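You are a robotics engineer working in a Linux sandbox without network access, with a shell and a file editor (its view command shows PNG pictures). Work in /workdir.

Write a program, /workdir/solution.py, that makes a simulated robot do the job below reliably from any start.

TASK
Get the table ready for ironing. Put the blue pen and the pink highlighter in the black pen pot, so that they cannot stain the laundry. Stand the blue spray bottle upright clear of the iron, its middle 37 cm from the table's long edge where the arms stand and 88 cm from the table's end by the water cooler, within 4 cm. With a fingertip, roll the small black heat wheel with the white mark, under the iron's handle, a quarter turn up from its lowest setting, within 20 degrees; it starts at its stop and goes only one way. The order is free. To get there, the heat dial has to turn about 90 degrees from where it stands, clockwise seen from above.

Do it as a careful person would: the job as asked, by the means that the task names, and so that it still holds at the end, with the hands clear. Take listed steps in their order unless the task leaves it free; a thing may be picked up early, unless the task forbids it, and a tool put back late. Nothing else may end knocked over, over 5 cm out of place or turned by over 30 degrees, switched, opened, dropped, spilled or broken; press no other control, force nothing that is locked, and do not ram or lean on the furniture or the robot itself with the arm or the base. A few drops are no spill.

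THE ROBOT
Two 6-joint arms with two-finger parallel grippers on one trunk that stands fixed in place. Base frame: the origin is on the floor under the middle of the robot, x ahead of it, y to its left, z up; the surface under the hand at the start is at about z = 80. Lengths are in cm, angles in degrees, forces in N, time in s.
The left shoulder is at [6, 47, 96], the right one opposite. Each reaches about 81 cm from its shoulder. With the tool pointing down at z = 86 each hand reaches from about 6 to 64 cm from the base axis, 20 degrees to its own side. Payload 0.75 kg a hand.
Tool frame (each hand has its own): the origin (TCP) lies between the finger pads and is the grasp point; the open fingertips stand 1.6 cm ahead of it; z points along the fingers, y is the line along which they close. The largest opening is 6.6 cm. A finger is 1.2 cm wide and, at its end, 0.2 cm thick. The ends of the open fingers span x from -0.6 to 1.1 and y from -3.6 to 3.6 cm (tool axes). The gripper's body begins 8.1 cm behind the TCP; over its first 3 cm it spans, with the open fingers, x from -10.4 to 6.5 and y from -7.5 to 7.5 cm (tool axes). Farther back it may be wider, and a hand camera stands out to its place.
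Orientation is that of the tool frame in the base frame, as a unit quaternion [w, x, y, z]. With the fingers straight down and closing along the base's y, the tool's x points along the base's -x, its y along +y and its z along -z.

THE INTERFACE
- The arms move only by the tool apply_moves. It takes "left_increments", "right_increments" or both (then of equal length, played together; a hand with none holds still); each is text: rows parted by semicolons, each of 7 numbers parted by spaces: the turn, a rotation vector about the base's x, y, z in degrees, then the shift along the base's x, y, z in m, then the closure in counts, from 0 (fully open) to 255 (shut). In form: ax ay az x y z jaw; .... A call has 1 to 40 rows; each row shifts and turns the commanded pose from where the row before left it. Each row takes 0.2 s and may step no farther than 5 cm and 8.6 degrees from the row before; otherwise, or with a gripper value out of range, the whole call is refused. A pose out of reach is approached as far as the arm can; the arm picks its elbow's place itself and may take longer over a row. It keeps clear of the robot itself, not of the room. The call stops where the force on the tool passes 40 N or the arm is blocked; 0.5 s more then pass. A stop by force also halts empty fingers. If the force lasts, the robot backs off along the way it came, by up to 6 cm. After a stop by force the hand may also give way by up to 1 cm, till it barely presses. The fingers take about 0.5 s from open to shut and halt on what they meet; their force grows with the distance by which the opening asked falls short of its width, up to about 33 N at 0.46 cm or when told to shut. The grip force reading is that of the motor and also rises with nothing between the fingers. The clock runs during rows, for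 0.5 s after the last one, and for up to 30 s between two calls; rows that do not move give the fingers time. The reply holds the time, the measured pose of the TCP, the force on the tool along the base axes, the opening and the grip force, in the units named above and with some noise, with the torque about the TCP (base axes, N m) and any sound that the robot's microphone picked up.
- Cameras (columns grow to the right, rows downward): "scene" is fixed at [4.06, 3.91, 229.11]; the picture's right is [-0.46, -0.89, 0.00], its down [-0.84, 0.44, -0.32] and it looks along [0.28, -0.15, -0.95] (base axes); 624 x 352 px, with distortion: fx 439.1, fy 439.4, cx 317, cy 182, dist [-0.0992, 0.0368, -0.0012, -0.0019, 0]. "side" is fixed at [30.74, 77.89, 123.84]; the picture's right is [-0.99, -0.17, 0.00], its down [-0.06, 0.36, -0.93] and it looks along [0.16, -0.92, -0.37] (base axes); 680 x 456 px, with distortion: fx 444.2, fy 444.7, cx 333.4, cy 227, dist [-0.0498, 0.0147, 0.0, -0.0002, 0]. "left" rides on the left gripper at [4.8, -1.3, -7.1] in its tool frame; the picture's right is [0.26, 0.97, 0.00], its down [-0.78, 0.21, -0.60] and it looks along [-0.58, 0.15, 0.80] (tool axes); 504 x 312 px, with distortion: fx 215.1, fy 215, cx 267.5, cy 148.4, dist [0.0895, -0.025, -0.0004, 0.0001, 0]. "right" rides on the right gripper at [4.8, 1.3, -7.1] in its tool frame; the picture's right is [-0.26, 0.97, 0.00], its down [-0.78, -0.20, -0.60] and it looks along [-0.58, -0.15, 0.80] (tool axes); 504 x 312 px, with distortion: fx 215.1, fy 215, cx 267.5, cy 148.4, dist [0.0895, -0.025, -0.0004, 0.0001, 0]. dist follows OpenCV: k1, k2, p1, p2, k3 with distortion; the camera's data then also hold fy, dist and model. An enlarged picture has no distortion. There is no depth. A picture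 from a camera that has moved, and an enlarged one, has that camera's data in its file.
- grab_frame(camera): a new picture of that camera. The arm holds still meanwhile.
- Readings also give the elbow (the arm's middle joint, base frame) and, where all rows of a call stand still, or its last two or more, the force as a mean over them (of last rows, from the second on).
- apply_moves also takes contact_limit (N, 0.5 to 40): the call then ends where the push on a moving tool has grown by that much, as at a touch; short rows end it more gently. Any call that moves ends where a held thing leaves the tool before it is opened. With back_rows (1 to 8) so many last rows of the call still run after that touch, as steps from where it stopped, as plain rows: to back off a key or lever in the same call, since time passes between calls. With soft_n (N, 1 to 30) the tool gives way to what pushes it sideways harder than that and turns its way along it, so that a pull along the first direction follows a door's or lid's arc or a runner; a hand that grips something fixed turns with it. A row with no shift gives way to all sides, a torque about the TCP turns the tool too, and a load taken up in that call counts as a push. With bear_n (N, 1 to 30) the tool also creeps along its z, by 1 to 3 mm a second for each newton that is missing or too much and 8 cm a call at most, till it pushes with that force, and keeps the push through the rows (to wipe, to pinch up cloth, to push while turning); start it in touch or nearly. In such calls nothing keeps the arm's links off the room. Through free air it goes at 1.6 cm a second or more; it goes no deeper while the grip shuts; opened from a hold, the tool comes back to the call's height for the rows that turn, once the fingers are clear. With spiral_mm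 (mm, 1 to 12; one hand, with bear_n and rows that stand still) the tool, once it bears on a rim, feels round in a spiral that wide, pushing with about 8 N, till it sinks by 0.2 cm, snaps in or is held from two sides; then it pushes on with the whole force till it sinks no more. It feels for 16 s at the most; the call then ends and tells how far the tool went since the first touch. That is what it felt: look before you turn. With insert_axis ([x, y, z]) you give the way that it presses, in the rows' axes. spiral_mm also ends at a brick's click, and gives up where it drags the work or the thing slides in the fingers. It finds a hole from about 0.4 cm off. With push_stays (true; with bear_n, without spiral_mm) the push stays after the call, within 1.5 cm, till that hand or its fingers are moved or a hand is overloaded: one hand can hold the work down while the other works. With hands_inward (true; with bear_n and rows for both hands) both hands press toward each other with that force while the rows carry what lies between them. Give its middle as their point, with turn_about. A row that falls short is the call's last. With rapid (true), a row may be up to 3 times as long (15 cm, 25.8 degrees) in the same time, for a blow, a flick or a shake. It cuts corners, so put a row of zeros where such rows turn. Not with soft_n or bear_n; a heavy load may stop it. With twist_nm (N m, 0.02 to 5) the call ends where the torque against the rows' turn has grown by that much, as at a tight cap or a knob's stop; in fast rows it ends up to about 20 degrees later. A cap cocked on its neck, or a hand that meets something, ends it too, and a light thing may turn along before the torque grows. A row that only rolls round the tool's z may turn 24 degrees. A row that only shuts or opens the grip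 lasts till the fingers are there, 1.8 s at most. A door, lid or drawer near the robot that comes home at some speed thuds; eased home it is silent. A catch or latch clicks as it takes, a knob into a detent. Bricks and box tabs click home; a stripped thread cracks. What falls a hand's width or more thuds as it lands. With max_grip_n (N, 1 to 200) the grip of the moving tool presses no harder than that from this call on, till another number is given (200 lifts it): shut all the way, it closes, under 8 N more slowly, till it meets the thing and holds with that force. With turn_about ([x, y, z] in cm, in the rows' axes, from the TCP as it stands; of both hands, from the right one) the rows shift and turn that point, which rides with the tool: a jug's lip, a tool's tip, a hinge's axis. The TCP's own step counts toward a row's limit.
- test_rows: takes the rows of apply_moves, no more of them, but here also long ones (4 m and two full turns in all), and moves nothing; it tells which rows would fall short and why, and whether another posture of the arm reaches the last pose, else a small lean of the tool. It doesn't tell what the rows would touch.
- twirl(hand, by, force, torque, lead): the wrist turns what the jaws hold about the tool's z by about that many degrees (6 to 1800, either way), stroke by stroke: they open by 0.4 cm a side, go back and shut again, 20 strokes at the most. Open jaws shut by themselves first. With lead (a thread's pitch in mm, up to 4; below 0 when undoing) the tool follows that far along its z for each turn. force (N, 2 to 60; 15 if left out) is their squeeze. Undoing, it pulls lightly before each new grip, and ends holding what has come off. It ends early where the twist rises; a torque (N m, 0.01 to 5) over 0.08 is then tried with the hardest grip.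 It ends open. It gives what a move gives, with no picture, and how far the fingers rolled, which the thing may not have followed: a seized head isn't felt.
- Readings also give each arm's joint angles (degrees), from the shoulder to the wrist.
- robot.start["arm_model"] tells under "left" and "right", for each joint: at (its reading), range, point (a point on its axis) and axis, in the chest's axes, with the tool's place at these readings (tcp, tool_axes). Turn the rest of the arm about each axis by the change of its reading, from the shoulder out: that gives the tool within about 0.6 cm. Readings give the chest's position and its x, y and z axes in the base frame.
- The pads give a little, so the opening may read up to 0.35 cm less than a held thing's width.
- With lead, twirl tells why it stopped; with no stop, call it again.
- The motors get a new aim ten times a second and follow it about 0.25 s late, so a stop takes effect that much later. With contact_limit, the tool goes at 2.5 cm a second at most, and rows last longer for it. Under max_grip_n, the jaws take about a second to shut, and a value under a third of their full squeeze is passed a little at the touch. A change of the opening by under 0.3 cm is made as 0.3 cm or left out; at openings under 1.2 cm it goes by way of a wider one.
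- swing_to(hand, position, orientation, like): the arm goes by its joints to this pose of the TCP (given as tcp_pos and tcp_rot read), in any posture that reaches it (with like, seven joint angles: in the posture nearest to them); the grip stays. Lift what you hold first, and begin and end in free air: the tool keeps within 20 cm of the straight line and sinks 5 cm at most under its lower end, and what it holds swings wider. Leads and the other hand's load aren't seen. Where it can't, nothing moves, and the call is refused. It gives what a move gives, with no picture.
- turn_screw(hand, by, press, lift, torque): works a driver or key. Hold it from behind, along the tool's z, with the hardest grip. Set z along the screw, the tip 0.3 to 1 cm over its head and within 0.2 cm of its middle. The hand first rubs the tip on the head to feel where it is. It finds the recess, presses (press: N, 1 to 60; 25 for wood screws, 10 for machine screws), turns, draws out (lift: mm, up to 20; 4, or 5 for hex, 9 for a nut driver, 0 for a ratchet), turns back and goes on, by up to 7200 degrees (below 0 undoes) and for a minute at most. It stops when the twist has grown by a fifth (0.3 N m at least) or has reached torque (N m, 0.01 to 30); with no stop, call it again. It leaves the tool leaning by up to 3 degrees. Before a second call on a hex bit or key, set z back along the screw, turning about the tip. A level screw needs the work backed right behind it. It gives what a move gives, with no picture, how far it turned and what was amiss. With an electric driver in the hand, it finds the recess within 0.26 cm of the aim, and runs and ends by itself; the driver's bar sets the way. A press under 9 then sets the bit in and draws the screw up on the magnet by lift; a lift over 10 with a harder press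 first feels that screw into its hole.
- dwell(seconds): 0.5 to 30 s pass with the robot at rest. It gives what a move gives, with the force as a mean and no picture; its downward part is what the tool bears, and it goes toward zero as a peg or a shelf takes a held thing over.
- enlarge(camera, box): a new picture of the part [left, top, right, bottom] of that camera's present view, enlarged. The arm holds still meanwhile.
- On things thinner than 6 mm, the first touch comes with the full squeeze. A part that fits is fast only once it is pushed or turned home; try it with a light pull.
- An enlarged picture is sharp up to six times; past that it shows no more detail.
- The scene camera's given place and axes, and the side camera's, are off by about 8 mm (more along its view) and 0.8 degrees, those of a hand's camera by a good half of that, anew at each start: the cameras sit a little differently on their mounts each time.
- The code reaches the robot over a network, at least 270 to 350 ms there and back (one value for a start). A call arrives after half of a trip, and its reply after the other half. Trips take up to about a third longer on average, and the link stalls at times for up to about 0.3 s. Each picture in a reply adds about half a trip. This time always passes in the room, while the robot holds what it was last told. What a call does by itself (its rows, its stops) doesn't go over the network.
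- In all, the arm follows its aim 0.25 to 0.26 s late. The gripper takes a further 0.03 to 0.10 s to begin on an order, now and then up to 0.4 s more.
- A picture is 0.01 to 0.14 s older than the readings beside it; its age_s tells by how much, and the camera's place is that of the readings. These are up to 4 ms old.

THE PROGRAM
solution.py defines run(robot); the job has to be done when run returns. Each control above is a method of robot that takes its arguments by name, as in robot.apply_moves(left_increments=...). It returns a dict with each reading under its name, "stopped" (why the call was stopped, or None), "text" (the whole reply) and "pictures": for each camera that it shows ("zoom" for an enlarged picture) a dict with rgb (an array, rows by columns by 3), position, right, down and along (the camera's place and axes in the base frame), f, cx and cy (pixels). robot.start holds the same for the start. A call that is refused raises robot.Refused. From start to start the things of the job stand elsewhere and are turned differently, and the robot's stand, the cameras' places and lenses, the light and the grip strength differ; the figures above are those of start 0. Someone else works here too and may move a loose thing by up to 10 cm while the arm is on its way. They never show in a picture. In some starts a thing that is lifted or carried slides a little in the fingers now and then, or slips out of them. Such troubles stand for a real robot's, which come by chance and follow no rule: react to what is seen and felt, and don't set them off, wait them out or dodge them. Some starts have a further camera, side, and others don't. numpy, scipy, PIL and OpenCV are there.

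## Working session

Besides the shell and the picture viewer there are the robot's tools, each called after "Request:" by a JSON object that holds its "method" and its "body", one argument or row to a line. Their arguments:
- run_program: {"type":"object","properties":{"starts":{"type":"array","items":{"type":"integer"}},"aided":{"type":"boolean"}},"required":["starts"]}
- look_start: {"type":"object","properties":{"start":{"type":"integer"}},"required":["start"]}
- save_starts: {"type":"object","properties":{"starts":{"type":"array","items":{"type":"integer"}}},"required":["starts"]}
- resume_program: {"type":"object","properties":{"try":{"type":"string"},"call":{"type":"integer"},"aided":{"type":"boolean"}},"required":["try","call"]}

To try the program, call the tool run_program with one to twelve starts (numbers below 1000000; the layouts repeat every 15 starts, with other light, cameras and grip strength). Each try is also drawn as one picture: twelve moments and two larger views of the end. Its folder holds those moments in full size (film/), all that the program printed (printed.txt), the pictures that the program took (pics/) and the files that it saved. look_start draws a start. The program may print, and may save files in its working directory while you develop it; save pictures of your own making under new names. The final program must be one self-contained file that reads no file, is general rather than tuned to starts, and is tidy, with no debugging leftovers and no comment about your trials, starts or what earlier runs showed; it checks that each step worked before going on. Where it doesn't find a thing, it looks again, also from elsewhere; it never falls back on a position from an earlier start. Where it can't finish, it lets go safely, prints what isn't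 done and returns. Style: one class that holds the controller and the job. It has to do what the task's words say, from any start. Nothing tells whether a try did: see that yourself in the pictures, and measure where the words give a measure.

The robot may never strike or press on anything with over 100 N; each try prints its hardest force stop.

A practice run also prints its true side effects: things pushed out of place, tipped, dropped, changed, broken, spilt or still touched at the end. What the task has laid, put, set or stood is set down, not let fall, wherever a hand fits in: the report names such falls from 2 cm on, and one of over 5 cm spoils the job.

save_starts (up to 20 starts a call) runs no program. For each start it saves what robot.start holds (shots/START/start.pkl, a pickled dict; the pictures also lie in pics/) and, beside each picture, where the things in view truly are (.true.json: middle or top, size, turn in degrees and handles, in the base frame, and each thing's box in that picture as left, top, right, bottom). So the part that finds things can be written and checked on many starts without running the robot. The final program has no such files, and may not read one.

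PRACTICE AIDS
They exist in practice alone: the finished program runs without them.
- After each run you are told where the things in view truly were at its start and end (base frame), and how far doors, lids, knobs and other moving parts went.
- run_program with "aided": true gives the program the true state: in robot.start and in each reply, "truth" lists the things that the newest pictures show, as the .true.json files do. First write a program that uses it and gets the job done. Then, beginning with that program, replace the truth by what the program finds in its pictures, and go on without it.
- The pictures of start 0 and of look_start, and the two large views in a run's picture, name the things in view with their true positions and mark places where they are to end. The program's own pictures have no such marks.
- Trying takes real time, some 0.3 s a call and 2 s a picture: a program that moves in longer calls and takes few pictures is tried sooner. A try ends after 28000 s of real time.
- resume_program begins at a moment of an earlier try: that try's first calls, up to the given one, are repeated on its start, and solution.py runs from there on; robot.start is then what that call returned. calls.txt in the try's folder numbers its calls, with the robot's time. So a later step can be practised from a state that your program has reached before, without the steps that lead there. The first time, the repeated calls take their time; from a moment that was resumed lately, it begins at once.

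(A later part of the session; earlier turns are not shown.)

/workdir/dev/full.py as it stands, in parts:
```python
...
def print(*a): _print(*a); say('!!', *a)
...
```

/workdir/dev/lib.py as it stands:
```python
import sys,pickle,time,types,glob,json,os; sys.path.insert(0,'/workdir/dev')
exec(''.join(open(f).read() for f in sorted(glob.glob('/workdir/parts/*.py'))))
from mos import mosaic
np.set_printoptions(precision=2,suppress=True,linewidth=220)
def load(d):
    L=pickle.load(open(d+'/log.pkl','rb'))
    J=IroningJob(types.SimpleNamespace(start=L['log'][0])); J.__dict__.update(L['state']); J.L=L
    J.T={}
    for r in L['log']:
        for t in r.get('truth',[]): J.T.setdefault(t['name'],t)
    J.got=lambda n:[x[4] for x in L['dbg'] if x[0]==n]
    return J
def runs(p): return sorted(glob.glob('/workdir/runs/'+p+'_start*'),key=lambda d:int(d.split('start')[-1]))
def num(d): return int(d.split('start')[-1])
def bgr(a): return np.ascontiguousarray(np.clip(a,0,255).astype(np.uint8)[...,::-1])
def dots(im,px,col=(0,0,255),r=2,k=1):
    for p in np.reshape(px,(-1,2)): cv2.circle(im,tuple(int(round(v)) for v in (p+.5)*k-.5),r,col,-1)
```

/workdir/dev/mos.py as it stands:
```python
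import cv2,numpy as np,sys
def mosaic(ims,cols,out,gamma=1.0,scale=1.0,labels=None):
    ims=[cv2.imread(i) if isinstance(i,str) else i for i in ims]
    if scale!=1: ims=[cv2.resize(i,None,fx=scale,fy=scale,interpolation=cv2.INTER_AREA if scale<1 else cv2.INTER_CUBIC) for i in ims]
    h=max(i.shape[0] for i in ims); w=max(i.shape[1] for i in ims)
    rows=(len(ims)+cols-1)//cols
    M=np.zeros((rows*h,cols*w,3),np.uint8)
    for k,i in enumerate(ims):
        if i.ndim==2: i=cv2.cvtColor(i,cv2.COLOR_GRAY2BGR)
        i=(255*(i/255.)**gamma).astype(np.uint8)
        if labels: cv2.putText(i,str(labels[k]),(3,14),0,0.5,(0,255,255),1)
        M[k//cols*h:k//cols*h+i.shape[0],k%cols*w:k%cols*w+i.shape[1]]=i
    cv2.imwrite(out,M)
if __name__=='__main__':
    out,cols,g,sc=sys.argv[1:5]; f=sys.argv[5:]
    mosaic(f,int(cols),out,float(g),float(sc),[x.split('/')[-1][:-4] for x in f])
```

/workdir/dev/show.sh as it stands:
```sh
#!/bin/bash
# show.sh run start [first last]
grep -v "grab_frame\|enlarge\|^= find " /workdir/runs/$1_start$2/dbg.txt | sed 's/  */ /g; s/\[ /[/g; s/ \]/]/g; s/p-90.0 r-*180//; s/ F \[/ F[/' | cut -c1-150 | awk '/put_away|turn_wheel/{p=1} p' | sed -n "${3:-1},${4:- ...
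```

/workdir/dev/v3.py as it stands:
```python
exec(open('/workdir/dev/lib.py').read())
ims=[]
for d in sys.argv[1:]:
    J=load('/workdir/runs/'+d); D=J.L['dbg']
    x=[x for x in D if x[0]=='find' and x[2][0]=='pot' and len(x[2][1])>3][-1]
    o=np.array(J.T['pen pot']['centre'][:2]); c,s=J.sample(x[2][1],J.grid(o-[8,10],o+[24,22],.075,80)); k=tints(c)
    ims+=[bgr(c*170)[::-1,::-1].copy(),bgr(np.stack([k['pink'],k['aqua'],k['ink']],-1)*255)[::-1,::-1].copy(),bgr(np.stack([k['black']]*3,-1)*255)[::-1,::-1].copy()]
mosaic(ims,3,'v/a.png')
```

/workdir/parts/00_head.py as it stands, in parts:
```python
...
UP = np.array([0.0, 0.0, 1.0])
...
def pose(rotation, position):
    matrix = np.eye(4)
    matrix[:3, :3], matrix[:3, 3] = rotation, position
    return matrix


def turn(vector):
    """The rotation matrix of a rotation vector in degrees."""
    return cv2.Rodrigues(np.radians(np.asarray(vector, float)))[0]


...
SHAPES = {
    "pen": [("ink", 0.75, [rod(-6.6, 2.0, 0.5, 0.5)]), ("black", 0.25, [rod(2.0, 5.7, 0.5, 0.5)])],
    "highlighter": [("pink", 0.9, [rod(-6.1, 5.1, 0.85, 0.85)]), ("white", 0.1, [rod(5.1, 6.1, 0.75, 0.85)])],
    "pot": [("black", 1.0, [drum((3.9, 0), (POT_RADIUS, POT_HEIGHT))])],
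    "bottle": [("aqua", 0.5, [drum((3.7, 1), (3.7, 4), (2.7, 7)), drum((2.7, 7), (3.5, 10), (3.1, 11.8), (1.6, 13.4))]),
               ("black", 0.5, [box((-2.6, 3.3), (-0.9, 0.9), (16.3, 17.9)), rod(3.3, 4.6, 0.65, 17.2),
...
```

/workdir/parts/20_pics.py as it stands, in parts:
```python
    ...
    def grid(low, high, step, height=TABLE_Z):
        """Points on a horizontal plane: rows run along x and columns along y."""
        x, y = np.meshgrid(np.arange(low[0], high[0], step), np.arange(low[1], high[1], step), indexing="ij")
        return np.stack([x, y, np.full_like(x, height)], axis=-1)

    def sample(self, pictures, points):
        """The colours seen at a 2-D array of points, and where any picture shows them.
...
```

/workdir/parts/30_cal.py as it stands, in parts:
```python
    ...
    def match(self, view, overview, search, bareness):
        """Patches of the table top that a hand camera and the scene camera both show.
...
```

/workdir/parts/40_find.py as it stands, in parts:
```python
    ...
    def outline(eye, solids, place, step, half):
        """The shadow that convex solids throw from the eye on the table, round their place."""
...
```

```bash
cd /workdir && cat dev/rec.py; dev/show.sh 019 2 1 115
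```

```text
# ======================= development recorder =======================
import pickle, time, traceback
np.set_printoptions(precision=2, suppress=True, linewidth=220)
DBG = []
def say(*a):
    with open('dbg.txt', 'a') as f: f.write(' '.join(map(str, a)) + '\n')
def brief(v):
    if isinstance(v, np.ndarray) and v.shape == (4, 4):
        z = v[:3, 2]; h = heading_of(z) if abs(z[2]) < .9998 else heading_of(-v[:3, 0]); p = np.degrees(np.arcsin(np.clip(-z[2], -1, 1)))
        r = heading_of((aim(h, p).T @ v[:3, :3])[:, 0])
        return '<%.2f %.2f %.2f h%.0f p%.1f r%.0f>' % (*v[:3, 3], h, p, r)
    if isinstance(v, np.ndarray): return str(v) if v.size <= 12 else 'arr%s' % (v.shape,)
    if isinstance(v, dict): return 'pic:' + v['camera'] if 'rgb' in v else '{' + ', '.join('%s:%s' % (k, brief(x)) for k, x in v.items()) + '}'
    if isinstance(v, (list, tuple)): return '[' + ', '.join(brief(x) for x in v[:5]) + (' ..%d' % len(v) if len(v) > 5 else '') + ']'
    if isinstance(v, float): return '%.2f' % v
    return str(v)[:60]
NAMES = {'pen': 'pen', 'highlighter': 'highlighter', 'pen pot': 'pot', 'blue spray bottle': 'bottle', 'heat dial': 'wheel', 'black iron': 'iron', 'trigger': 'trigger'}
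class Rec:
    def __init__(s, robot): s.r = robot; s.start = robot.start; s.Refused = robot.Refused; s.log = [dict(robot.start, call='start', args={})]; s.job = None; s.n = 0; s.truth = {}; s.first = {}
    def __getattr__(s, name):
        def f(**kw):
            r = getattr(s.r, name)(**kw); s.n += 1
            d = dict(r, call=name, args=kw); d['pictures'] = {c: {k: v for k, v in p.items()} for c, p in r.get('pictures', {}).items()}
            s.log.append(d)
            if name == 'apply_moves':
                for h in HANDS:
                    if h + '_increments' in kw:
                        j = s.job; old = j.readings; j.readings = r; T = j.tool(h); j.readings = old
                        say('      #%d t%.0f %s rows%d' % (s.n, r['time'], h[0], kw[h + '_increments'].count(';') + 1), brief(T), 'F', np.round(r[h + '_wrist_force']).astype(int), 'w', r[h + '_gripper_width'], round(r[h + '_grasp_force']), 'q', np.round(r[h + '_joint angles'])[JOINTS].astype(int), ('STOP ' + str(r['stopped'])[25:75]) if r['stopped'] else '', r.get('sound', r.get('sounds', '')))
            else: say('      #%d' % s.n, name, kw)
            for t in r.get('truth', []):
                n = NAMES.get(t['name'])
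                if not n: continue
                v = np.r_[t['centre'], t.get('yaw', 0) / 10, t.get('tilt', 0) / 10, t.get('now', 0) / 10]; old = s.truth.get(n); s.truth[n] = v
                if old is None: s.first[n] = v; continue
                held = [h for h in HANDS if s.job.held.get(h, (0,))[0] == n]
                if held and name == 'apply_moves':
                    j = s.job; o = j.readings; j.readings = r; T = j.tool(held[0]); j.readings = o; P = T @ np.linalg.inv(j.held[held[0]][1])
                    c = apply(P, [0, 0, 6.9 if n == 'bottle' else THICKNESS[n] / 2])
                    say('        ~ in hand', n, v[:3], 'off', v[:3] - c, 'tool', (v[:3] - c) @ T[:3, :3], 'yaw', v[3] * 10, 'tilt', v[4] * 10, 'exp %.0f' % np.degrees(np.arccos(P[2, 2]) if n == 'bottle' else np.arcsin(abs(P[2, 0]))))
                elif not held and n != 'trigger' and np.abs(v - old).max() > 0.25: say('        * moved', n, old * [1, 1, 1, 10, 10, 10], '->', v * [1, 1, 1, 10, 10, 10])
            return r
        return f
TRACE = {}
def trace(name, keep=False):
    inner = getattr(IroningJob, name, None)
    if inner is None: return
    def f(self, *a, **k):
        t = time.process_time()
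        if not keep: say('>', name, *[brief(x) for x in a], brief(k) if k else '')
        r = inner(self, *a, **k)
        if keep:
            say('=', name, *[brief(x) for x in a], '->', brief(r), '%.1fs' % (time.process_time() - t)); DBG.append((name, self.robot.n, [x for x in a if not callable(x)], k, r))
        return r
    setattr(IroningJob, name, f)
def run(robot):
    rec = Rec(robot); job = IroningJob(rec); rec.job = job
    try: experiment(job)
    except Exception: say(traceback.format_exc()); print(traceback.format_exc()[-600:])
    finally: pickle.dump(dict(log=rec.log, dbg=DBG, state={k: v for k, v in job.__dict__.items() if k != 'robot'}), open('log.pkl', 'wb'))
> put_away bottle 
= plan bottle -> [left, <0.30 0.00 17.10 h-172 p30.0 r-0>, False] 2.7s
> travel left <50.33 2.94 101.60 h-84 p30.0 r0> 
 #58 t133 l rows30 <49.81 2.77 101.52 h-84 p29.6 r-1> F[-16 10 -1] w 6.6 0 q [32 32 72 63 50 -81] 
> take left bottle <0.30 0.00 17.10 h-172 p30.0 r-0> 
 #61 t138 l rows5 <51.11 -4.78 96.92 h-83 p29.8 r-0> F[-19 16 1] w 6.6 0 q [38 46 55 59 46 -73] 
 #62 t140 l rows5 <51.21 -4.88 96.95 h-83 p30.0 r0> F[-20 16 0] w 1.87 29 q [38 46 54 58 46 -73] 
 #63 t142 l rows5 <51.32 -4.93 99.03 h-84 p31.0 r-1> F[-14 11 -6] w 1.87 29 q [38 47 49 54 49 -66] 
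 ~ in hand bottle [51.1 -5. 89.] off [-0.02 -0.01 0.02] tool [-0.02 -0.02 -0.] yaw -88.0 tilt 3.0 exp 2
 #64 t143 l rows2 <51.43 -4.93 99.42 h-83 p31.2 r-1> F[-4 2 -10] w 1.87 29 q [38 47 48 53 50 -65] 
 ~ in hand bottle [51.2 -5. 89.5] off [-0.08 -0.04 0.13] tool [-0.13 -0.09 -0.04] yaw -88.0 tilt 2.0 exp 1
 #65 t145 l rows2 <51.40 -5.09 100.60 h-83 p30.4 r0> F[23 -17 -3] w 1.87 28 q [38 46 47 53 50 -65] 
 ~ in hand bottle [51.3 -5.3 90.6] off [-0.1 -0.07 0.05] tool [-0.07 -0.11 0.02] yaw -88.0 tilt 1.0 exp 0
> set_down left <bound method IroningJob.goal_places of <<run_path>.IroningJ 
> carry_upright left <60.26 27.76 100.95 h-48 p30.0 r0> 
 #66 t150 l rows20 <60.10 27.51 102.74 h-48 p28.9 r1> F[19 -3 -7] w 1.87 30 q [8 18 93 69 37 -85] 
 ~ in hand bottle [60.4 27.3 92.9] off [-0.1 -0.02 0.2] tool [-0.15 -0.08 -0.14] yaw -53.0 tilt 1.0 exp 1
= bring left <function IroningJob.set_down.<locals>.places at 0x7f2f68c9f -> <60.40 27.60 80.00 h-48 > 2.6s
 #69 t154 l rows1 <60.08 27.88 102.40 h-47 p29.0 r1> F[5 -2 -1] w 1.87 29 q [8 18 94 70 36 -86] 
 ~ in hand bottle [60.4 27.6 92.6] off [-0.03 -0.07 0.24] tool [-0.23 -0.07 -0.09] yaw -52.0 tilt 2.0 exp 1
 #70 t156 l rows1 <60.07 27.97 102.21 h-47 p28.9 r1> F[2 0 4] w 1.87 29 q [8 18 94 70 36 -86] 
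 ~ in hand bottle [60.3 27.7 92.4] off [-0.14 -0.06 0.23] tool [-0.18 -0.14 -0.16] yaw -52.0 tilt 1.0 exp 1
 #71 t157 l rows1 <60.21 27.95 100.55 h-48 p30.2 r0> F[-5 2 2] w 1.85 29 q [8 19 94 70 36 -86] 
 ~ in hand bottle [60.2 27.8 90.7] off [-0.11 -0.01 0.2] tool [-0.14 -0.09 -0.16] yaw -52.0 tilt 2.0 exp 0
> lower left <60.26 27.76 96.95 h-48 p30.0 r0> 
 #72 t161 l rows17 <60.37 27.76 96.78 h-48 p29.4 r1> F[1 1 7] w 1.82 29 q [8 23 97 81 34 -99] 
 ~ in hand bottle [60.4 27.6 87.] off [-0.23 0.02 0.26] tool [-0.15 -0.15 -0.28] yaw -51.0 tilt 1.0 exp 1
 #73 t164 l rows5 <60.35 27.76 96.76 h-48 p29.4 r1> F[-3 0 1] w 6.6 0 q [8 23 97 81 34 -100] 
 #74 t167 l rows8 <57.17 31.57 99.81 h-49 p31.2 r-1> F[17 -3 -4] w 6.6 0 q [3 14 102 73 40 -92] 
 #75 t168 l rows3 <56.73 31.67 102.01 h-48 p29.8 r0> F[12 -2 -5] w 6.6 0 q [3 12 103 72 40 -92] 
> observe 
> travel left <28.13 62.49 112.00 h35 p90.0 r0> 
 #76 t174 l rows22 <28.42 62.67 113.18 h33 p89.5 r0> F[2 0 -8] w 6.6 0 q [-35 -15 92 0 103 0] 
> put_away highlighter 
= plan highlighter -> [right, <4.90 -0.00 1.56 h180 p60.0 r180>, False] 0.3s
> travel right <33.29 -16.64 90.56 h-104 p60.0 r180> 
 #84 t187 r rows21 <33.04 -16.95 90.65 h-105 p60.1 r179> F[-10 -13 0] w 6.6 0 q [53 33 77 -10 99 -18] 
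> take right highlighter <4.90 -0.00 1.56 h180 p60.0 r180> 
 #88 t193 r rows4 <33.39 -16.36 84.85 h-103 p60.7 r180> F[1 2 5] w 4.71 0 q [54 38 79 -10 91 -18] 
 #89 t194 r rows1 <33.34 -16.56 84.48 h-103 p60.1 r-180> F[1 0 5] w 4.71 0 q [54 38 79 -11 91 -17] 
> lower right <33.32 -16.64 81.56 h-104 p60.0 r180> 
 #90 t198 r rows15 <33.26 -16.63 81.62 h-103 p59.9 r-180> F[2 3 12] w 4.71 0 q [54 41 80 -11 87 -16] 
 #91 t200 r rows5 <32.91 -16.44 81.63 h-103 p60.0 r180> F[-8 -6 12] w 1.48 29 q [54 41 80 -10 87 -17] 
 #92 t203 r rows9 <32.90 -16.98 85.48 h-104 p57.8 r179> F[-4 -4 0] w 0.0 23 q [54 38 78 -11 94 -18] STOP and): the held thing left the tool; the comma
 ~ in hand highlighter [31.4 -21.8 80.9] off [-0.35 0.07 -3.99] tool [-2.12 0.31 3.38] yaw -104.0 tilt 0.0 exp 2
!! Setback: the highlighter slipped out of the fingers
> recover 
 #93 t205 r rows5 <32.90 -16.97 85.49 h-104 p57.8 r179> F[-3 -5 -1] w 1.51 0 q [54 38 78 -11 94 -18] 
 #94 t207 r rows7 <32.77 -17.06 90.20 h-106 p56.2 r177> F[-1 1 -8] w 1.51 0 q [54 35 74 -11 103 -19] 
> observe 
> travel right <28.13 -62.49 112.00 h-35 p90.0 r-0> 
 #95 t212 r rows21 <28.86 -62.31 113.52 h-85 p87.9 r-50> F[10 -5 8] w 1.51 0 q [-33 -15 92 -1 103 5] 
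> put_away highlighter 
= plan highlighter -> [right, <4.90 -0.00 1.56 h180 p60.0 r180>, False] 0.3s
> travel right <32.84 -17.09 90.56 h-104 p60.0 r180> 
 #103 t226 r rows21 <32.38 -17.33 90.87 h-106 p60.5 r179> F[-9 -13 0] w 6.6 0 q [53 31 79 -10 98 -18] 
> take right highlighter <4.90 -0.00 1.56 h180 p60.0 r180> 
 #107 t231 r rows4 <32.83 -16.85 84.89 h-103 p60.8 r-180> F[2 3 6] w 4.71 0 q [54 37 81 -10 90 -17] 
 #108 t232 r rows1 <32.79 -17.06 84.26 h-103 p59.9 r-180> F[-5 -6 3] w 4.71 0 q [54 38 81 -11 90 -17] 
> lower right <32.84 -17.09 81.56 h-104 p60.0 r180> 
 #109 t236 r rows15 <32.80 -17.00 81.64 h-103 p59.8 r180> F[0 1 11] w 4.68 0 q [54 40 82 -11 86 -16] 
 #110 t238 r rows5 <32.66 -16.93 81.61 h-103 p59.8 r180> F[3 6 11] w 1.48 27 q [54 40 82 -11 86 -16] 
 #111 t241 r rows9 <32.52 -17.27 87.41 h-104 p57.7 r179> F[-1 0 -9] w 1.48 27 q [54 36 79 -11 96 -18] 
 ~ in hand highlighter [31.2 -22.1 86.8] off [-0.16 0.06 -0.03] tool [-0.04 0.17 0.02] yaw -103.0 tilt 2.0 exp 2
 #112 t243 r rows3 <32.79 -16.91 89.62 h-104 p59.6 r179> F[1 0 -8] w 1.48 27 q [54 34 78 -11 98 -19] 
 ~ in hand highlighter [31.4 -21.7 88.9] off [-0.26 0.08 0.03] tool [-0. 0.27 -0.03] yaw -103.0 tilt 1.0 exp 0
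> set_down right <bound method IroningJob.goal_places of <<run_path>.IroningJ 
> travel right <42.94 8.67 104.47 h60 p40.2 r0> 
 #113 t249 r rows24 <43.26 8.85 106.04 h59 p38.2 r-0> F[2 2 6] w 1.48 27 q [55 33 55 4 40 -2] 
 ~ in hand highlighter [43. 9. 100.9] off [-0.31 0.12 -0.08] tool [0.1 0.33 -0.] yaw -118.0 tilt 82.0 exp 82
> observe 
> travel right <28.13 -62.49 112.00 h-35 p90.0 r-0> 
 #116 t261 r rows40 <36.73 -59.79 111.17 h-17 p84.2 r5> F[12 -5 6] w 1.48 27 q [-23 -8 89 1 94 2] 
 ~ in hand highlighter [33.4 -58.3 107.2] off [-0.01 0.1 -0.41] tool [0.09 0.09 0.4] yaw 157.0 tilt 42.0 exp 36
 #117 t263 r rows4 <28.51 -62.60 111.94 h-35 p89.5 r0> F[11 -7 6] w 1.48 27 q [-35 -15 94 1 101 3] 
 ~ in hand highlighter [25.2 -60.3 108.3] off [-0.06 0.03 -0.49] tool [0.07 -0.02 0.49] yaw 145.0 tilt 35.0 exp 30
> travel right <42.94 8.67 104.47 h60 p40.2 r0> 
 #125 t279 r rows40 <42.53 5.85 113.08 h58 p33.9 r-0> F[-11 -16 -6] w 1.48 27 q [54 25 59 5 41 -3] 
 ~ in hand highlighter [42.8 6.9 107.6] off [0.03 0.68 -0.43] tool [0.03 0.34 0.73] yaw 55.0 tilt 94.0 exp 86
 #126 t282 r rows7 <42.43 8.75 104.41 h60 p40.2 r0> F[1 0 5] w 1.48 27 q [56 33 58 5 40 -3] 
 ~ in hand highlighter [42.4 9.3 98.8] off [0.04 0.65 -0.55] tool [0.05 0.29 0.8] yaw -123.0 tilt 88.0 exp 80
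> observe 
> travel right <28.13 -62.49 112.00 h-35 p90.0 r-0> 
 #129 t294 r rows40 <36.66 -59.59 111.13 h-15 p83.9 r6> F[13 -4 5] w 1.48 26 q [-23 -9 90 2 93 2] 
 ~ in hand highlighter [33.5 -58.2 106.7] off [0.15 0.02 -0.85] tool [-0.04 0.06 0.86] yaw 156.0 tilt 47.0 exp 36
 #130 t296 r rows4 <28.54 -62.50 112.05 h-35 p89.6 r0> F[10 -7 6] w 1.48 27 q [-35 -15 94 1 101 3] 
 ~ in hand highlighter [25.4 -60.3 107.9] off [0.09 -0.05 -0.97] tool [-0.1 -0. 0.97] yaw 144.0 tilt 41.0 exp 30
> travel right <42.94 8.67 104.47 h60 p40.2 r0> 
 #138 t313 r rows40 <42.57 5.79 113.25 h58 p33.6 r-0> F[-11 -15 -6] w 1.48 27 q [54 24 59 6 41 -3] 
 ~ in hand highlighter [43. 7.1 107.8] off [0.16 0.93 -0.41] tool [-0.14 0.35 0.96] yaw 59.0 tilt 97.0 exp 87
 #139 t315 r rows7 <42.48 8.71 104.59 h60 p39.9 r0> F[2 2 6] w 1.48 27 q [56 33 58 6 40 -3] 
 ~ in hand highlighter [42.6 9.5 99.] off [0.17 0.86 -0.53] tool [-0.12 0.28 0.98] yaw 84.0 tilt 91.0 exp 80
> observe 
> travel right <28.13 -62.49 112.00 h-35 p90.0 r-0> 
 #142 t327 r rows40 <36.73 -59.59 111.14 h-16 p84.3 r6> F[13 -5 6] w 1.48 27 q [-23 -8 90 1 94 2] 
 ~ in hand highlighter [34. -58.3 106.2] off [0.6 -0.09 -1.38] tool [-0.45 0.13 1.44] yaw 156.0 tilt 54.0 exp 36
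 #143 t329 r rows4 <28.62 -62.42 111.89 h-35 p89.7 r-0> F[10 -6 5] w 1.48 27 q [-34 -15 95 1 101 3] 
 ~ in hand highlighter [25.7 -60.4 107.2] off [0.33 -0.23 -1.54] tool [-0.41 -0. 1.54] yaw 144.0 tilt 48.0 exp 30
> travel right <42.94 8.67 104.47 h60 p40.2 r0> 
 #151 t345 r rows40 <42.54 5.68 113.06 h58 p33.8 r-0> F[-11 -15 -6] w 1.48 27 q [54 24 59 5 41 -3] 
 ~ in hand highlighter [43.4 7.7 107.3] off [0.6 1.66 -0.71] tool [-0.37 0.38 1.83] yaw 59.0 tilt 105.0 exp 86
 #152 t348 r rows7 <42.42 8.73 104.20 h60 p40.4 r0> F[-7 -11 -2] w 1.48 27 q [56 33 58 6 40 -4] 
 ~ in hand highlighter [42.9 10.2 98.3] off [0.55 1.59 -0.84] tool [-0.43 0.31 1.8] yaw 64.0 tilt 99.0 exp 80
> observe 
> travel right <28.13 -62.49 112.00 h-35 p90.0 r-0> 
 #155 t360 r rows40 <36.81 -59.67 111.31 h-16 p83.9 r7> F[13 -5 5] w 1.48 27 q [-23 -8 89 2 94 2] 
 ~ in hand highlighter [34.1 -58.4 105.8] off [0.59 -0.13 -1.93] tool [-0.39 0.08 1.99] yaw 156.0 tilt 58.0 exp 36
 #156 t362 r rows4 <28.62 -62.64 112.22 h-35 p89.9 r0> F[11 -6 5] w 1.48 27 q [-35 -15 94 1 102 3] 
 ~ in hand highlighter [25.8 -60.7 107.] off [0.41 -0.3 -2.04] tool [-0.51 -0.01 2.04] yaw 144.0 tilt 52.0 exp 30
!! Setback: no place is found for the highlighter
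> recover 
> set_down right <bound method IroningJob.handover_places of <<run_path>.Iron 
> travel right <33.59 -10.60 85.61 h-16 p59.8 r180> 
 #164 t378 r rows37 <33.20 -10.49 86.22 h-17 p60.9 r-180> F[-1 -1 6] w 1.48 27 q [65 26 98 -34 58 -75] 
 ~ in hand highlighter [38.2 -12. 83.1] off [0.22 -0.08 -2.26] tool [-0.89 0.02 2.09] yaw -17.0 tilt 24.0 exp 1
```

```bash
cd /workdir && dev/show.sh 019 1 1 90
```

```text
> put_away bottle 
= plan bottle -> [right, <0.30 0.00 17.10 h0 p60.0 r0>, True] 9.9s
> travel right <50.68 -19.24 104.89 h87 p60.0 r0> 
 #58 t138 r rows22 <50.07 -19.50 104.91 h88 p59.7 r2> F[-14 -5 -3] w 6.6 0 q [21 23 65 30 80 -63] 
!! Setback: the bottle is no longer where it was seen
> recover 
> observe 
> travel right <28.12 -62.49 112.00 h-35 p90.0 r-0> 
 #61 t147 r rows23 <29.14 -62.29 112.24 h-34 p89.5 r-0> F[12 -7 6] w 6.6 0 q [-34 -14 93 2 101 4] 
> put_away bottle 
= plan bottle -> [right, <0.30 0.00 17.10 h0 p60.0 r0>, True] 10.0s
> travel right <51.00 -19.25 104.89 h90 p60.0 r-0> 
 #69 t171 r rows24 <50.23 -19.69 104.61 h91 p59.4 r2> F[-17 -7 -4] w 6.6 0 q [20 24 64 31 81 -66] 
!! Setback: the bottle is no longer where it was seen
> recover 
> observe 
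> travel right <28.12 -62.49 112.00 h-35 p90.0 r-0> 
 #72 t180 r rows24 <28.60 -61.83 112.05 h-33 p89.3 r0> F[11 -6 6] w 6.6 0 q [-34 -15 95 1 101 3] 
> put_away highlighter 
= plan highlighter -> [right, <4.90 -0.00 1.56 h180 p60.0 r180>, False] 0.4s
> travel right <30.57 -26.73 90.56 h52 p60.0 r180> 
 #80 t192 r rows16 <30.45 -27.02 91.29 h53 p61.7 r-179> F[2 -1 7] w 6.6 0 q [33 -14 140 21 28 150] 
> take right highlighter <4.90 -0.00 1.56 h180 p60.0 r180> 
 #84 t198 r rows4 <30.24 -26.20 84.79 h55 p59.6 r-178> F[2 -1 4] w 4.69 0 q [34 -3 146 56 12 113] 
 * moved highlighter [33.5 -22.8 80.8 52. 0. 0.] -> [39. -20.8 80.9 50. 0. 0.]
 #85 t199 r rows1 <30.53 -26.64 84.49 h53 p59.6 r-180> F[0 0 4] w 4.69 0 q [33 -2 147 59 11 111] 
> lower right <30.59 -26.75 81.56 h52 p60.0 r180> 
 #86 t203 r rows15 <30.58 -26.62 82.04 h53 p59.3 r-180> F[-1 -2 3] w 4.69 0 q [33 4 148 96 9 72] 
 #87 t205 r rows8 <30.67 -26.66 81.56 h52 p58.8 r180> F[-4 -3 6] w 4.71 0 q [33 5 148 108 10 60] 
 #88 t207 r rows5 <30.62 -26.55 81.56 h52 p59.1 r-180> F[-5 -4 9] w 0.0 24 q [33 5 148 107 9 62] 
!! Setback: the fingers missed the highlighter
> recover 
 #89 t210 r rows5 <30.36 -26.35 81.55 h53 p59.0 r-179> F[-9 -1 11] w 1.39 0 q [34 5 148 107 10 62] 
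 #90 t212 r rows7 <30.03 -27.22 86.14 h52 p61.8 r-180> F[-1 3 -11] w 1.5 0 q [34 -7 146 34 16 136] 
> observe 
> travel right <28.12 -62.49 112.00 h-35 p90.0 r-0> 
 #91 t217 r rows17 <28.76 -61.99 112.59 h130 p87.1 r165> F[-4 5 -9] w 1.5 0 q [-34 -13 92 3 104 4] 
> put_away highlighter 
= plan highlighter -> [right, <4.90 -0.00 1.56 h180 p60.0 r180>, False] 0.2s
> travel right <35.82 -24.57 90.56 h50 p60.0 r180> 
 #99 t229 r rows17 <36.14 -24.94 91.42 h50 p61.2 r-180> F[2 -1 6] w 6.6 0 q [31 -4 130 21 28 150] 
> take right highlighter <4.90 -0.00 1.56 h180 p60.0 r180> 
 #103 t234 r rows1 <35.72 -24.47 90.53 h49 p59.9 r180> F[2 -1 8] w 6.6 0 q [32 -4 132 22 24 150] 
 #104 t236 r rows3 <35.50 -24.18 84.50 h51 p59.6 r-179> F[1 -1 4] w 4.69 0 q [32 6 136 47 13 124] 
 #105 t237 r rows1 <35.64 -24.66 84.26 h50 p60.3 r-179> F[1 0 2] w 4.69 0 q [32 6 136 44 12 128] 
 #106 t238 r rows1 <35.72 -24.72 84.27 h49 p60.2 r-180> F[3 0 1] w 4.69 0 q [32 6 136 43 12 128] 
 #107 t239 r rows1 <35.68 -24.85 84.22 h49 p60.6 r179> F[-5 -4 -3] w 4.69 0 q [32 6 136 41 12 129] 
 #108 t240 r rows1 <35.61 -24.52 84.32 h50 p60.2 r-179> F[-3 0 -3] w 4.69 0 q [32 6 136 44 13 127] 
 #109 t241 r rows1 <35.64 -24.60 84.32 h50 p60.5 r-180> F[-2 0 -5] w 4.69 0 q [32 6 136 43 13 128] 
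> lower right <35.81 -24.57 81.56 h50 p60.0 r180> 
 #110 t245 r rows15 <36.19 -24.09 82.47 h50 p58.4 r-180> F[1 -1 3] w 4.69 0 q [32 10 136 72 9 98] 
 #111 t247 r rows9 <36.22 -24.08 81.56 h50 p58.0 r180> F[-7 -6 8] w 4.69 0 q [32 12 136 89 9 82] 
 #112 t250 r rows5 <36.24 -23.99 81.57 h50 p57.9 r180> F[-5 -1 7] w 1.46 31 q [32 12 136 90 9 80] 
 #113 t252 r rows9 <35.74 -24.66 87.69 h50 p60.5 r-180> F[-1 2 -10] w 1.46 31 q [32 0 134 28 19 143] 
 ~ in hand highlighter [38.6 -21.4 86.6] off [0.17 0.11 -0.17] tool [0.09 0.06 0.25] yaw 50.0 tilt 6.0 exp 3
 #114 t254 r rows3 <36.52 -23.94 89.50 h49 p58.3 r179> F[2 0 -10] w 1.46 31 q [32 -1 132 27 20 145] 
 ~ in hand highlighter [39.4 -20.7 88.6] off [0.15 0.08 -0.14] tool [0.06 0.06 0.21] yaw 49.0 tilt 3.0 exp 0
> set_down right <bound method IroningJob.goal_places of <<run_path>.IroningJ 
> travel right <46.39 -3.30 103.65 h24 p42.1 r0> 
 #115 t262 r rows36 <46.83 -3.20 104.86 h24 p45.3 r-0> F[2 1 6] w 1.46 31 q [53 23 71 -26 48 44] 
 ~ in hand highlighter [46.9 -3.2 100.4] off [0.28 0.13 -0.23] tool [-0.06 -0. 0.38] yaw -153.0 tilt 79.0 exp 77
= bring right <function IroningJob.set_down.<locals>.places at 0x7fac4bc03 -> <47.14 -2.96 86.46 h-156 p-10.0 r-180> 2.3s
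 #118 t266 r rows1 <46.44 -3.03 101.98 h23 p43.6 r-1> F[9 12 2] w 1.46 30 q [54 24 77 -32 43 51] 
 ~ in hand highlighter [46.6 -3. 97.5] off [0.25 0.13 -0.24] tool [-0.02 0.02 0.37] yaw -150.0 tilt 81.0 exp 78
 #119 t267 r rows1 <46.31 -3.13 102.82 h24 p42.7 r-0> F[12 15 0] w 1.46 31 q [54 22 77 -32 42 51] 
 ~ in hand highlighter [46.6 -3. 98.4] off [0.33 0.18 -0.18] tool [-0.12 0.03 0.4] yaw -153.0 tilt 82.0 exp 79
 #120 t268 r rows1 <46.26 -3.33 103.32 h24 p42.4 r-0> F[2 3 -8] w 1.46 31 q [54 22 78 -32 42 51] 
 ~ in hand highlighter [46.6 -3.3 98.9] off [0.36 0.07 -0.18] tool [-0.11 -0.08 0.38] yaw -152.0 tilt 82.0 exp 80
 #121 t270 r rows1 <46.34 -3.26 103.60 h24 p42.1 r-0> F[0 2 -7] w 1.46 31 q [54 22 77 -32 42 51] 
 ~ in hand highlighter [46.6 -3.2 99.2] off [0.27 0.08 -0.16] tool [-0.07 -0.04 0.31] yaw -154.0 tilt 83.0 exp 80
> lower right <46.39 -3.30 90.85 h24 p42.1 r0> 
 #122 t276 r rows28 <46.20 -3.37 98.67 h26 p39.8 r2> F[1 1 6] w 1.46 30 q [54 23 86 -42 32 64] 
 ~ in hand highlighter [46.6 -3.1 94.2] off [0.31 0.1 -0.24] tool [-0.03 -0.04 0.4] yaw -171.0 tilt 85.0 exp 82
 #123 t282 r rows28 <46.23 -3.24 90.93 h26 p39.4 r2> F[0 1 7] w 1.46 31 q [54 29 92 -61 24 85] 
 ~ in hand highlighter [46.6 -2.9 86.5] off [0.25 0.14 -0.19] tool [-0.03 0.01 0.34] yaw -174.0 tilt 85.0 exp 83
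 #124 t285 r rows5 <46.15 -3.31 90.65 h26 p39.5 r2> F[0 1 5] w 3.16 0 q [54 29 92 -62 24 86] 
 * moved highlighter [46.6 -2.9 86.5 -174. 85. 0.] -> [45.7 -3. 86.5 8. 94. 0.]
 #125 t287 r rows8 <42.42 -5.58 95.13 h26 p41.0 r1> F[9 13 -5] w 3.16 0 q [56 19 99 -53 28 78] 
 * moved pot [46. -3.5 84.9 37. 0. 0.] -> [46. -3.8 84.9 34. 0. 0.]
 * moved highlighter [45.7 -3. 86.5 8. 94. 0.] -> [44.2 -4. 86.4 20. 108. 0.]
> observe 
> travel right <28.12 -62.49 112.00 h-35 p90.0 r-0> 
 #126 t294 r rows30 <28.36 -62.60 112.95 h-36 p89.6 r-0> F[3 -2 -6] w 3.16 0 q [-36 -15 93 2 102 4] 
= find_in_pot highlighter [pic:scene, pic:scene, pic:scene, pic:scene, pic:scene ..7] -> [3.87, <44.86 -5.26 85.84 h4 p-29.1 r-0>] 0.1s
> put_away pen 
= plan pen -> [left, <-4.82 0.00 1.62 h0 p70.0 r180>, False] 0.5s
> travel left <37.43 20.37 90.62 h-74 p70.0 r180> 
 #134 t307 l rows15 <37.17 20.14 90.70 h-73 p71.2 r-180> F[3 -2 8] w 6.6 0 q [35 8 113 16 45 131] 
> take left pen <-4.82 0.00 1.62 h0 p70.0 r180> 
 #138 t313 l rows4 <37.07 20.23 84.88 h-74 p69.8 r180> F[3 -3 7] w 4.0 0 q [35 14 118 22 34 123] 
```

```bash
cd /workdir && cat > dev/mv.py <<'E'
import re,sys,glob,numpy as np
for f in sorted(glob.glob('/workdir/runs/%s_start*/dbg.txt'%(sys.argv[1] if len(sys.argv)>1 else '*'))):
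    L=open(f).read().split('\n')
    for i,l in enumerate(L):
        m=re.match(r'\s*\* moved (\w+) \[(.*)\] -> \[(.*)\]',l)
        if m and m[1]!='wheel':
            a,b=(np.array(x.split(),float) for x in m.groups()[1:])
            if np.hypot(*(a-b)[:2])>2.5 and abs(a[2]-b[2])<.3:
                prev=[x for x in L[:i] if re.match(r'\s*#\d+ t',x)][-2:]
                ph=[x for x in L[:i] if x.startswith('>')][-1]
                print(f.split('/')[-2],m[1],a[:4],b[:4],'|',ph[:20],'|',[re.sub(r'\s+',' ',p)[:44] for p in prev])
E
python dev/mv.py | cut -c1-260 | head -50; ls runs/019_start1; cat runs/019_start1/printed.txt | head -30
```

```text
009_start3 bottle [ 34.6  -0.1  86.9 -78. ] [ 26.7 -16.9  86.9 -84. ] | > set_down right <34 | [' #217 t413 r rows9 <42.09 10.90 103.14 h77 p', ' #220 t420 r rows18 <39.32 -17.60 87.77 h156']
009_start3 trigger [33.8  3.3 94.3  0. ] [ 26.3 -13.5  94.3   0. ] | > set_down right <34 | [' #217 t413 r rows9 <42.09 10.90 103.14 h77 p', ' #220 t420 r rows18 <39.32 -17.60 87.77 h156']
009_start3 highlighter [ 34.1 -15.8  80.9 160. ] [49.5 -9.9 80.8 90. ] | > carry_upright left | [' #268 t503 l rows5 <26.69 -17.36 99.97 h-82 ', ' #269 t512 l rows34 <60.34 26.74 99.39 h-26 ']
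019_start1 highlighter [ 33.5 -22.8  80.8  52. ] [ 39.  -20.8  80.9  50. ] | > take right highlig | [' #80 t192 r rows16 <30.45 -27.02 91.29 h53 p', ' #84 t198 r rows4 <30.24 -26.20 84.79 h55 p5']
019_start2 pen [ 48.3  34.1  80.5 100. ] [ 39.5  30.2  80.6 111. ] | > take left pen <5.1 | [' #182 t421 l rows14 <47.47 39.56 90.98 h-81 ', ' #186 t426 l rows4 <47.50 39.18 84.65 h-81 p']
calls.txt
dbg.txt
film
film.png
log.pkl
pics
printed.txt
solution.py
Setback: the bottle is no longer where it was seen
Setback: the bottle is no longer where it was seen
Setback: the fingers missed the highlighter
Setback: the bottle is no longer where it was seen
Setback: the bottle is no longer where it was seen
Setback: the bottle is no longer where it was seen
Setback: the bottle is no longer where it was seen
Setback: the bottle is no longer where it was seen
Not done: bottle
```

```bash
cd /workdir && python dev/v3.py 019_start0 019_start3 019_start2
```

```text
(no output)
```

View /workdir/v/a.png

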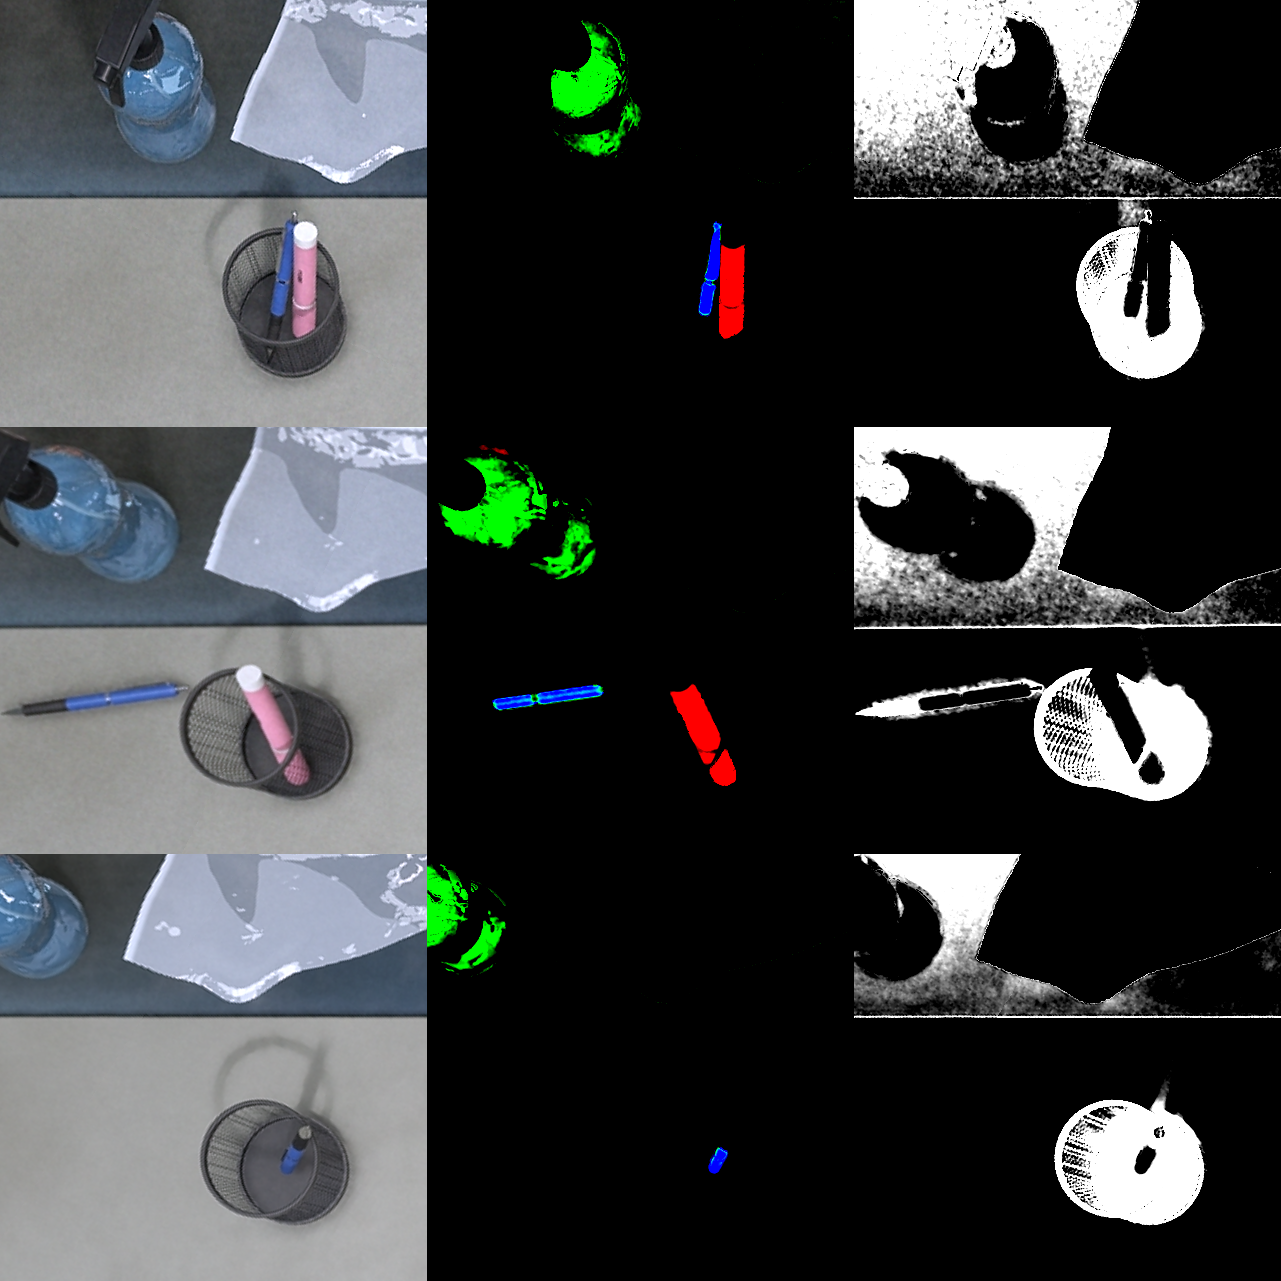

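```bash
cd /workdir && cat > dev/c1.py <<'E'
exec(open('/workdir/dev/lib.py').read())
def st(c):
    r,g,b=np.log(c+.03).T; return ' '.join('%s %s'%(n,np.percentile(v,[3,15,50,85,97])) for n,v in (('red',r-g),('blue',b-g),('b',b)))
for d in sys.argv[1:]:
    J=load('/workdir/runs/'+d); D=J.L['dbg']
    x=[x for x in D if x[0]=='find' and x[2][0]=='pot' and len(x[2][1])>3][-1]
    T={}
    for r in J.L['log'][:x[1]+1]:
        for t in r.get('truth',[]): T[t['name']]=t
    pics=x[2][1]; eye=pics[-1]['pose'][:3,3]
    t=T['blue spray bottle']; P=pose(turn(t['yaw']*UP),np.r_[t['centre'][:2],80]); print(d,P[:3,3])
    half=150; pts=J.grid(P[:3,3]-15,P[:3,3]+15.05,.1); c,s=J.sample(pics,pts)
    body=J.outline(eye,SHAPES['bottle'][0][2],P,.1,half); head=J.outline(eye,SHAPES['bottle'][1][2],P,.1,half)
    m=ndimage.binary_erosion((body>0)&(head==0),iterations=5); print('  body',st(c[m&s]))
    m=ndimage.binary_erosion(head>0,iterations=4); print('  head',st(c[m&s]))
    c,s=J.sample(pics,J.grid((54,36),(66,46),.1)); print('  pad ',st(c[s]))
    c,s=J.sample(pics,J.grid((53,0),(55,46),.1)); print('  padE',st(c[s]))
    t=T['pen pot']; P=pose(np.eye(3),np.r_[t['centre'][:2],80]); pts=J.grid(P[:3,3]-15,P[:3,3]+15.05,.1); c,s=J.sample(pics,pts)
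    m=ndimage.binary_erosion(J.outline(eye,SHAPES['pot'][0][2],P,.1,half)>0,iterations=4); print('  pot ',st(c[m&s]))
    c,s=J.sample(pics,J.grid((26,-30),(32,30),.1)); print('  tabl',st(c[s]))
E
python dev/c1.py 019_start0 019_start3 019_start2 019_start1; ls runs | tr '\n' ' '
```

```text
019_start0 [60.  25.9 80. ]
  body red [-0.49 -0.41 -0.29 -0.19 -0.04] blue [0.07 0.18 0.24 0.29 0.32] b [-1.28 -0.41 -0.15  0.02  0.31]
  head red [-0.12 -0.07 -0.03  0.01  0.03] blue [-0.05 -0.01  0.08  0.13  0.17] b [-1.76 -1.25 -1.09 -0.88 -0.74]
  pad  red [-0.19 -0.15 -0.05  0.38  0.94] blue [-0.04  0.    0.08  0.14  0.2 ] b [-1.83 -1.68 -0.78 -0.44 -0.31]
  padE red [-0.23 -0.19 -0.16 -0.    0.01] blue [-0.02 -0.01  0.13  0.18  0.21] b [-0.94 -0.59 -0.35 -0.07 -0.  ]
  pot  red [-0.39 -0.04  0.    0.28  0.39] blue [-0.02  0.01  0.07  0.21  0.61] b [-1.3  -0.98 -0.66  0.01  0.15]
  tabl red [-0.02 -0.01 -0.    0.01  0.02] blue [-0.02 -0.01  0.    0.01  0.02] b [-0.    0.02  0.05  0.08  0.1 ]
019_start3 [60.8 26.7 80. ]
  body red [-0.46 -0.4  -0.3  -0.23 -0.16] blue [0.14 0.19 0.23 0.28 0.3 ] b [-0.57 -0.41 -0.15 -0.03  0.12]
  head red [-0.09 -0.06 -0.02  0.02  0.05] blue [-0.05 -0.01  0.06  0.1   0.13] b [-1.94 -1.55 -1.28 -0.99 -0.75]
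  pad  red [-0.19 -0.15 -0.06  0.35  0.9 ] blue [-0.06  0.    0.07  0.13  0.17] b [-1.87 -1.7  -0.73 -0.43 -0.32]
  padE red [-0.19 -0.17 -0.01  0.    0.01] blue [-0.03 -0.02 -0.    0.14  0.18] b [-0.94 -0.61 -0.15 -0.03 -0.  ]
  pot  red [-0.02 -0.01  0.01  0.27  0.39] blue [-0.04 -0.02  0.04  0.12  0.2 ] b [-1.29 -1.04 -0.56 -0.2   0.19]
  tabl red [-0.02 -0.01 -0.    0.01  0.01] blue [-0.01 -0.01  0.    0.01  0.02] b [-0.01  0.02  0.07  0.1   0.12]
019_start2 [60.4 27.6 80. ]
  body red [-0.47 -0.41 -0.3  -0.22 -0.13] blue [0.13 0.19 0.24 0.29 0.31] b [-0.63 -0.42 -0.13 -0.01  0.18]
  head red [-0.11 -0.05 -0.02 -0.    0.01] blue [-0.04  0.    0.06  0.09  0.14] b [-1.79 -1.35 -1.22 -1.1  -0.51]
  pad  red [-0.18 -0.15 -0.04  0.36  0.91] blue [-0.03  0.    0.07  0.13  0.16] b [-1.81 -1.69 -0.81 -0.4  -0.3 ]
  padE red [-0.19 -0.17 -0.01  0.    0.  ] blue [-0.02 -0.01 -0.    0.15  0.19] b [-1.02 -0.6  -0.12 -0.02  0.01]
  pot  red [-0.16 -0.01 -0.    0.01  0.02] blue [-0.02 -0.    0.06  0.07  0.38] b [-1.15 -0.79 -0.55 -0.33 -0.19]
  tabl red [-0.01 -0.01  0.    0.01  0.01] blue [-0.01 -0.    0.    0.01  0.01] b [0.02 0.03 0.07 0.1  0.12]
019_start1 [ 51. -15.  80.]
  body red [-0.41 -0.37 -0.26 -0.18 -0.09] blue [0.07 0.14 0.19 0.24 0.25] b [-0.44 -0.25 -0.07  0.06  0.22]
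  head red [-0.33 -0.06 -0.01  0.02  0.03] blue [0.   0.02 0.06 0.1  0.22] b [-1.5  -1.33 -0.91 -0.38  0.09]
  pad  red [-0.18 -0.14  0.15  0.44  0.9 ] blue [-0.06 -0.03  0.02  0.12  0.16] b [-1.79 -1.74 -1.66 -0.48 -0.29]
  padE red [-0.18 -0.17 -0.02 -0.    0.  ] blue [-0.02 -0.01  0.    0.14  0.16] b [-1.09 -0.56 -0.26 -0.05 -0.02]
  pot  red [-0.3  -0.01  0.    0.02  0.2 ] blue [-0.04 -0.01  0.04  0.08  0.54] b [-1.35 -1.05 -0.62 -0.12  0.43]
  tabl red [-0.01 -0.01 -0.    0.    0.01] blue [-0.01 -0.    0.    0.01  0.01] b [-0.01  0.    0.06  0.09  0.1 ]
002_start7 003_start13 003_start3 003_start4 004_start1 006_start2 007_start0 007_start1 007_start10 007_start11 007_start12 007_start14 007_start3 007_start5 007_start6 007_start7 007_start8 007_start9 008_start2 008_start3 009_start3 010_start3 011_start3 012_start2 012_start5 013_start2 013_start5 014_start2 015_start5 016_start5 017_start2 017_start5 018_start5 019_start0 019_start1 019_start2 019_start3 
```

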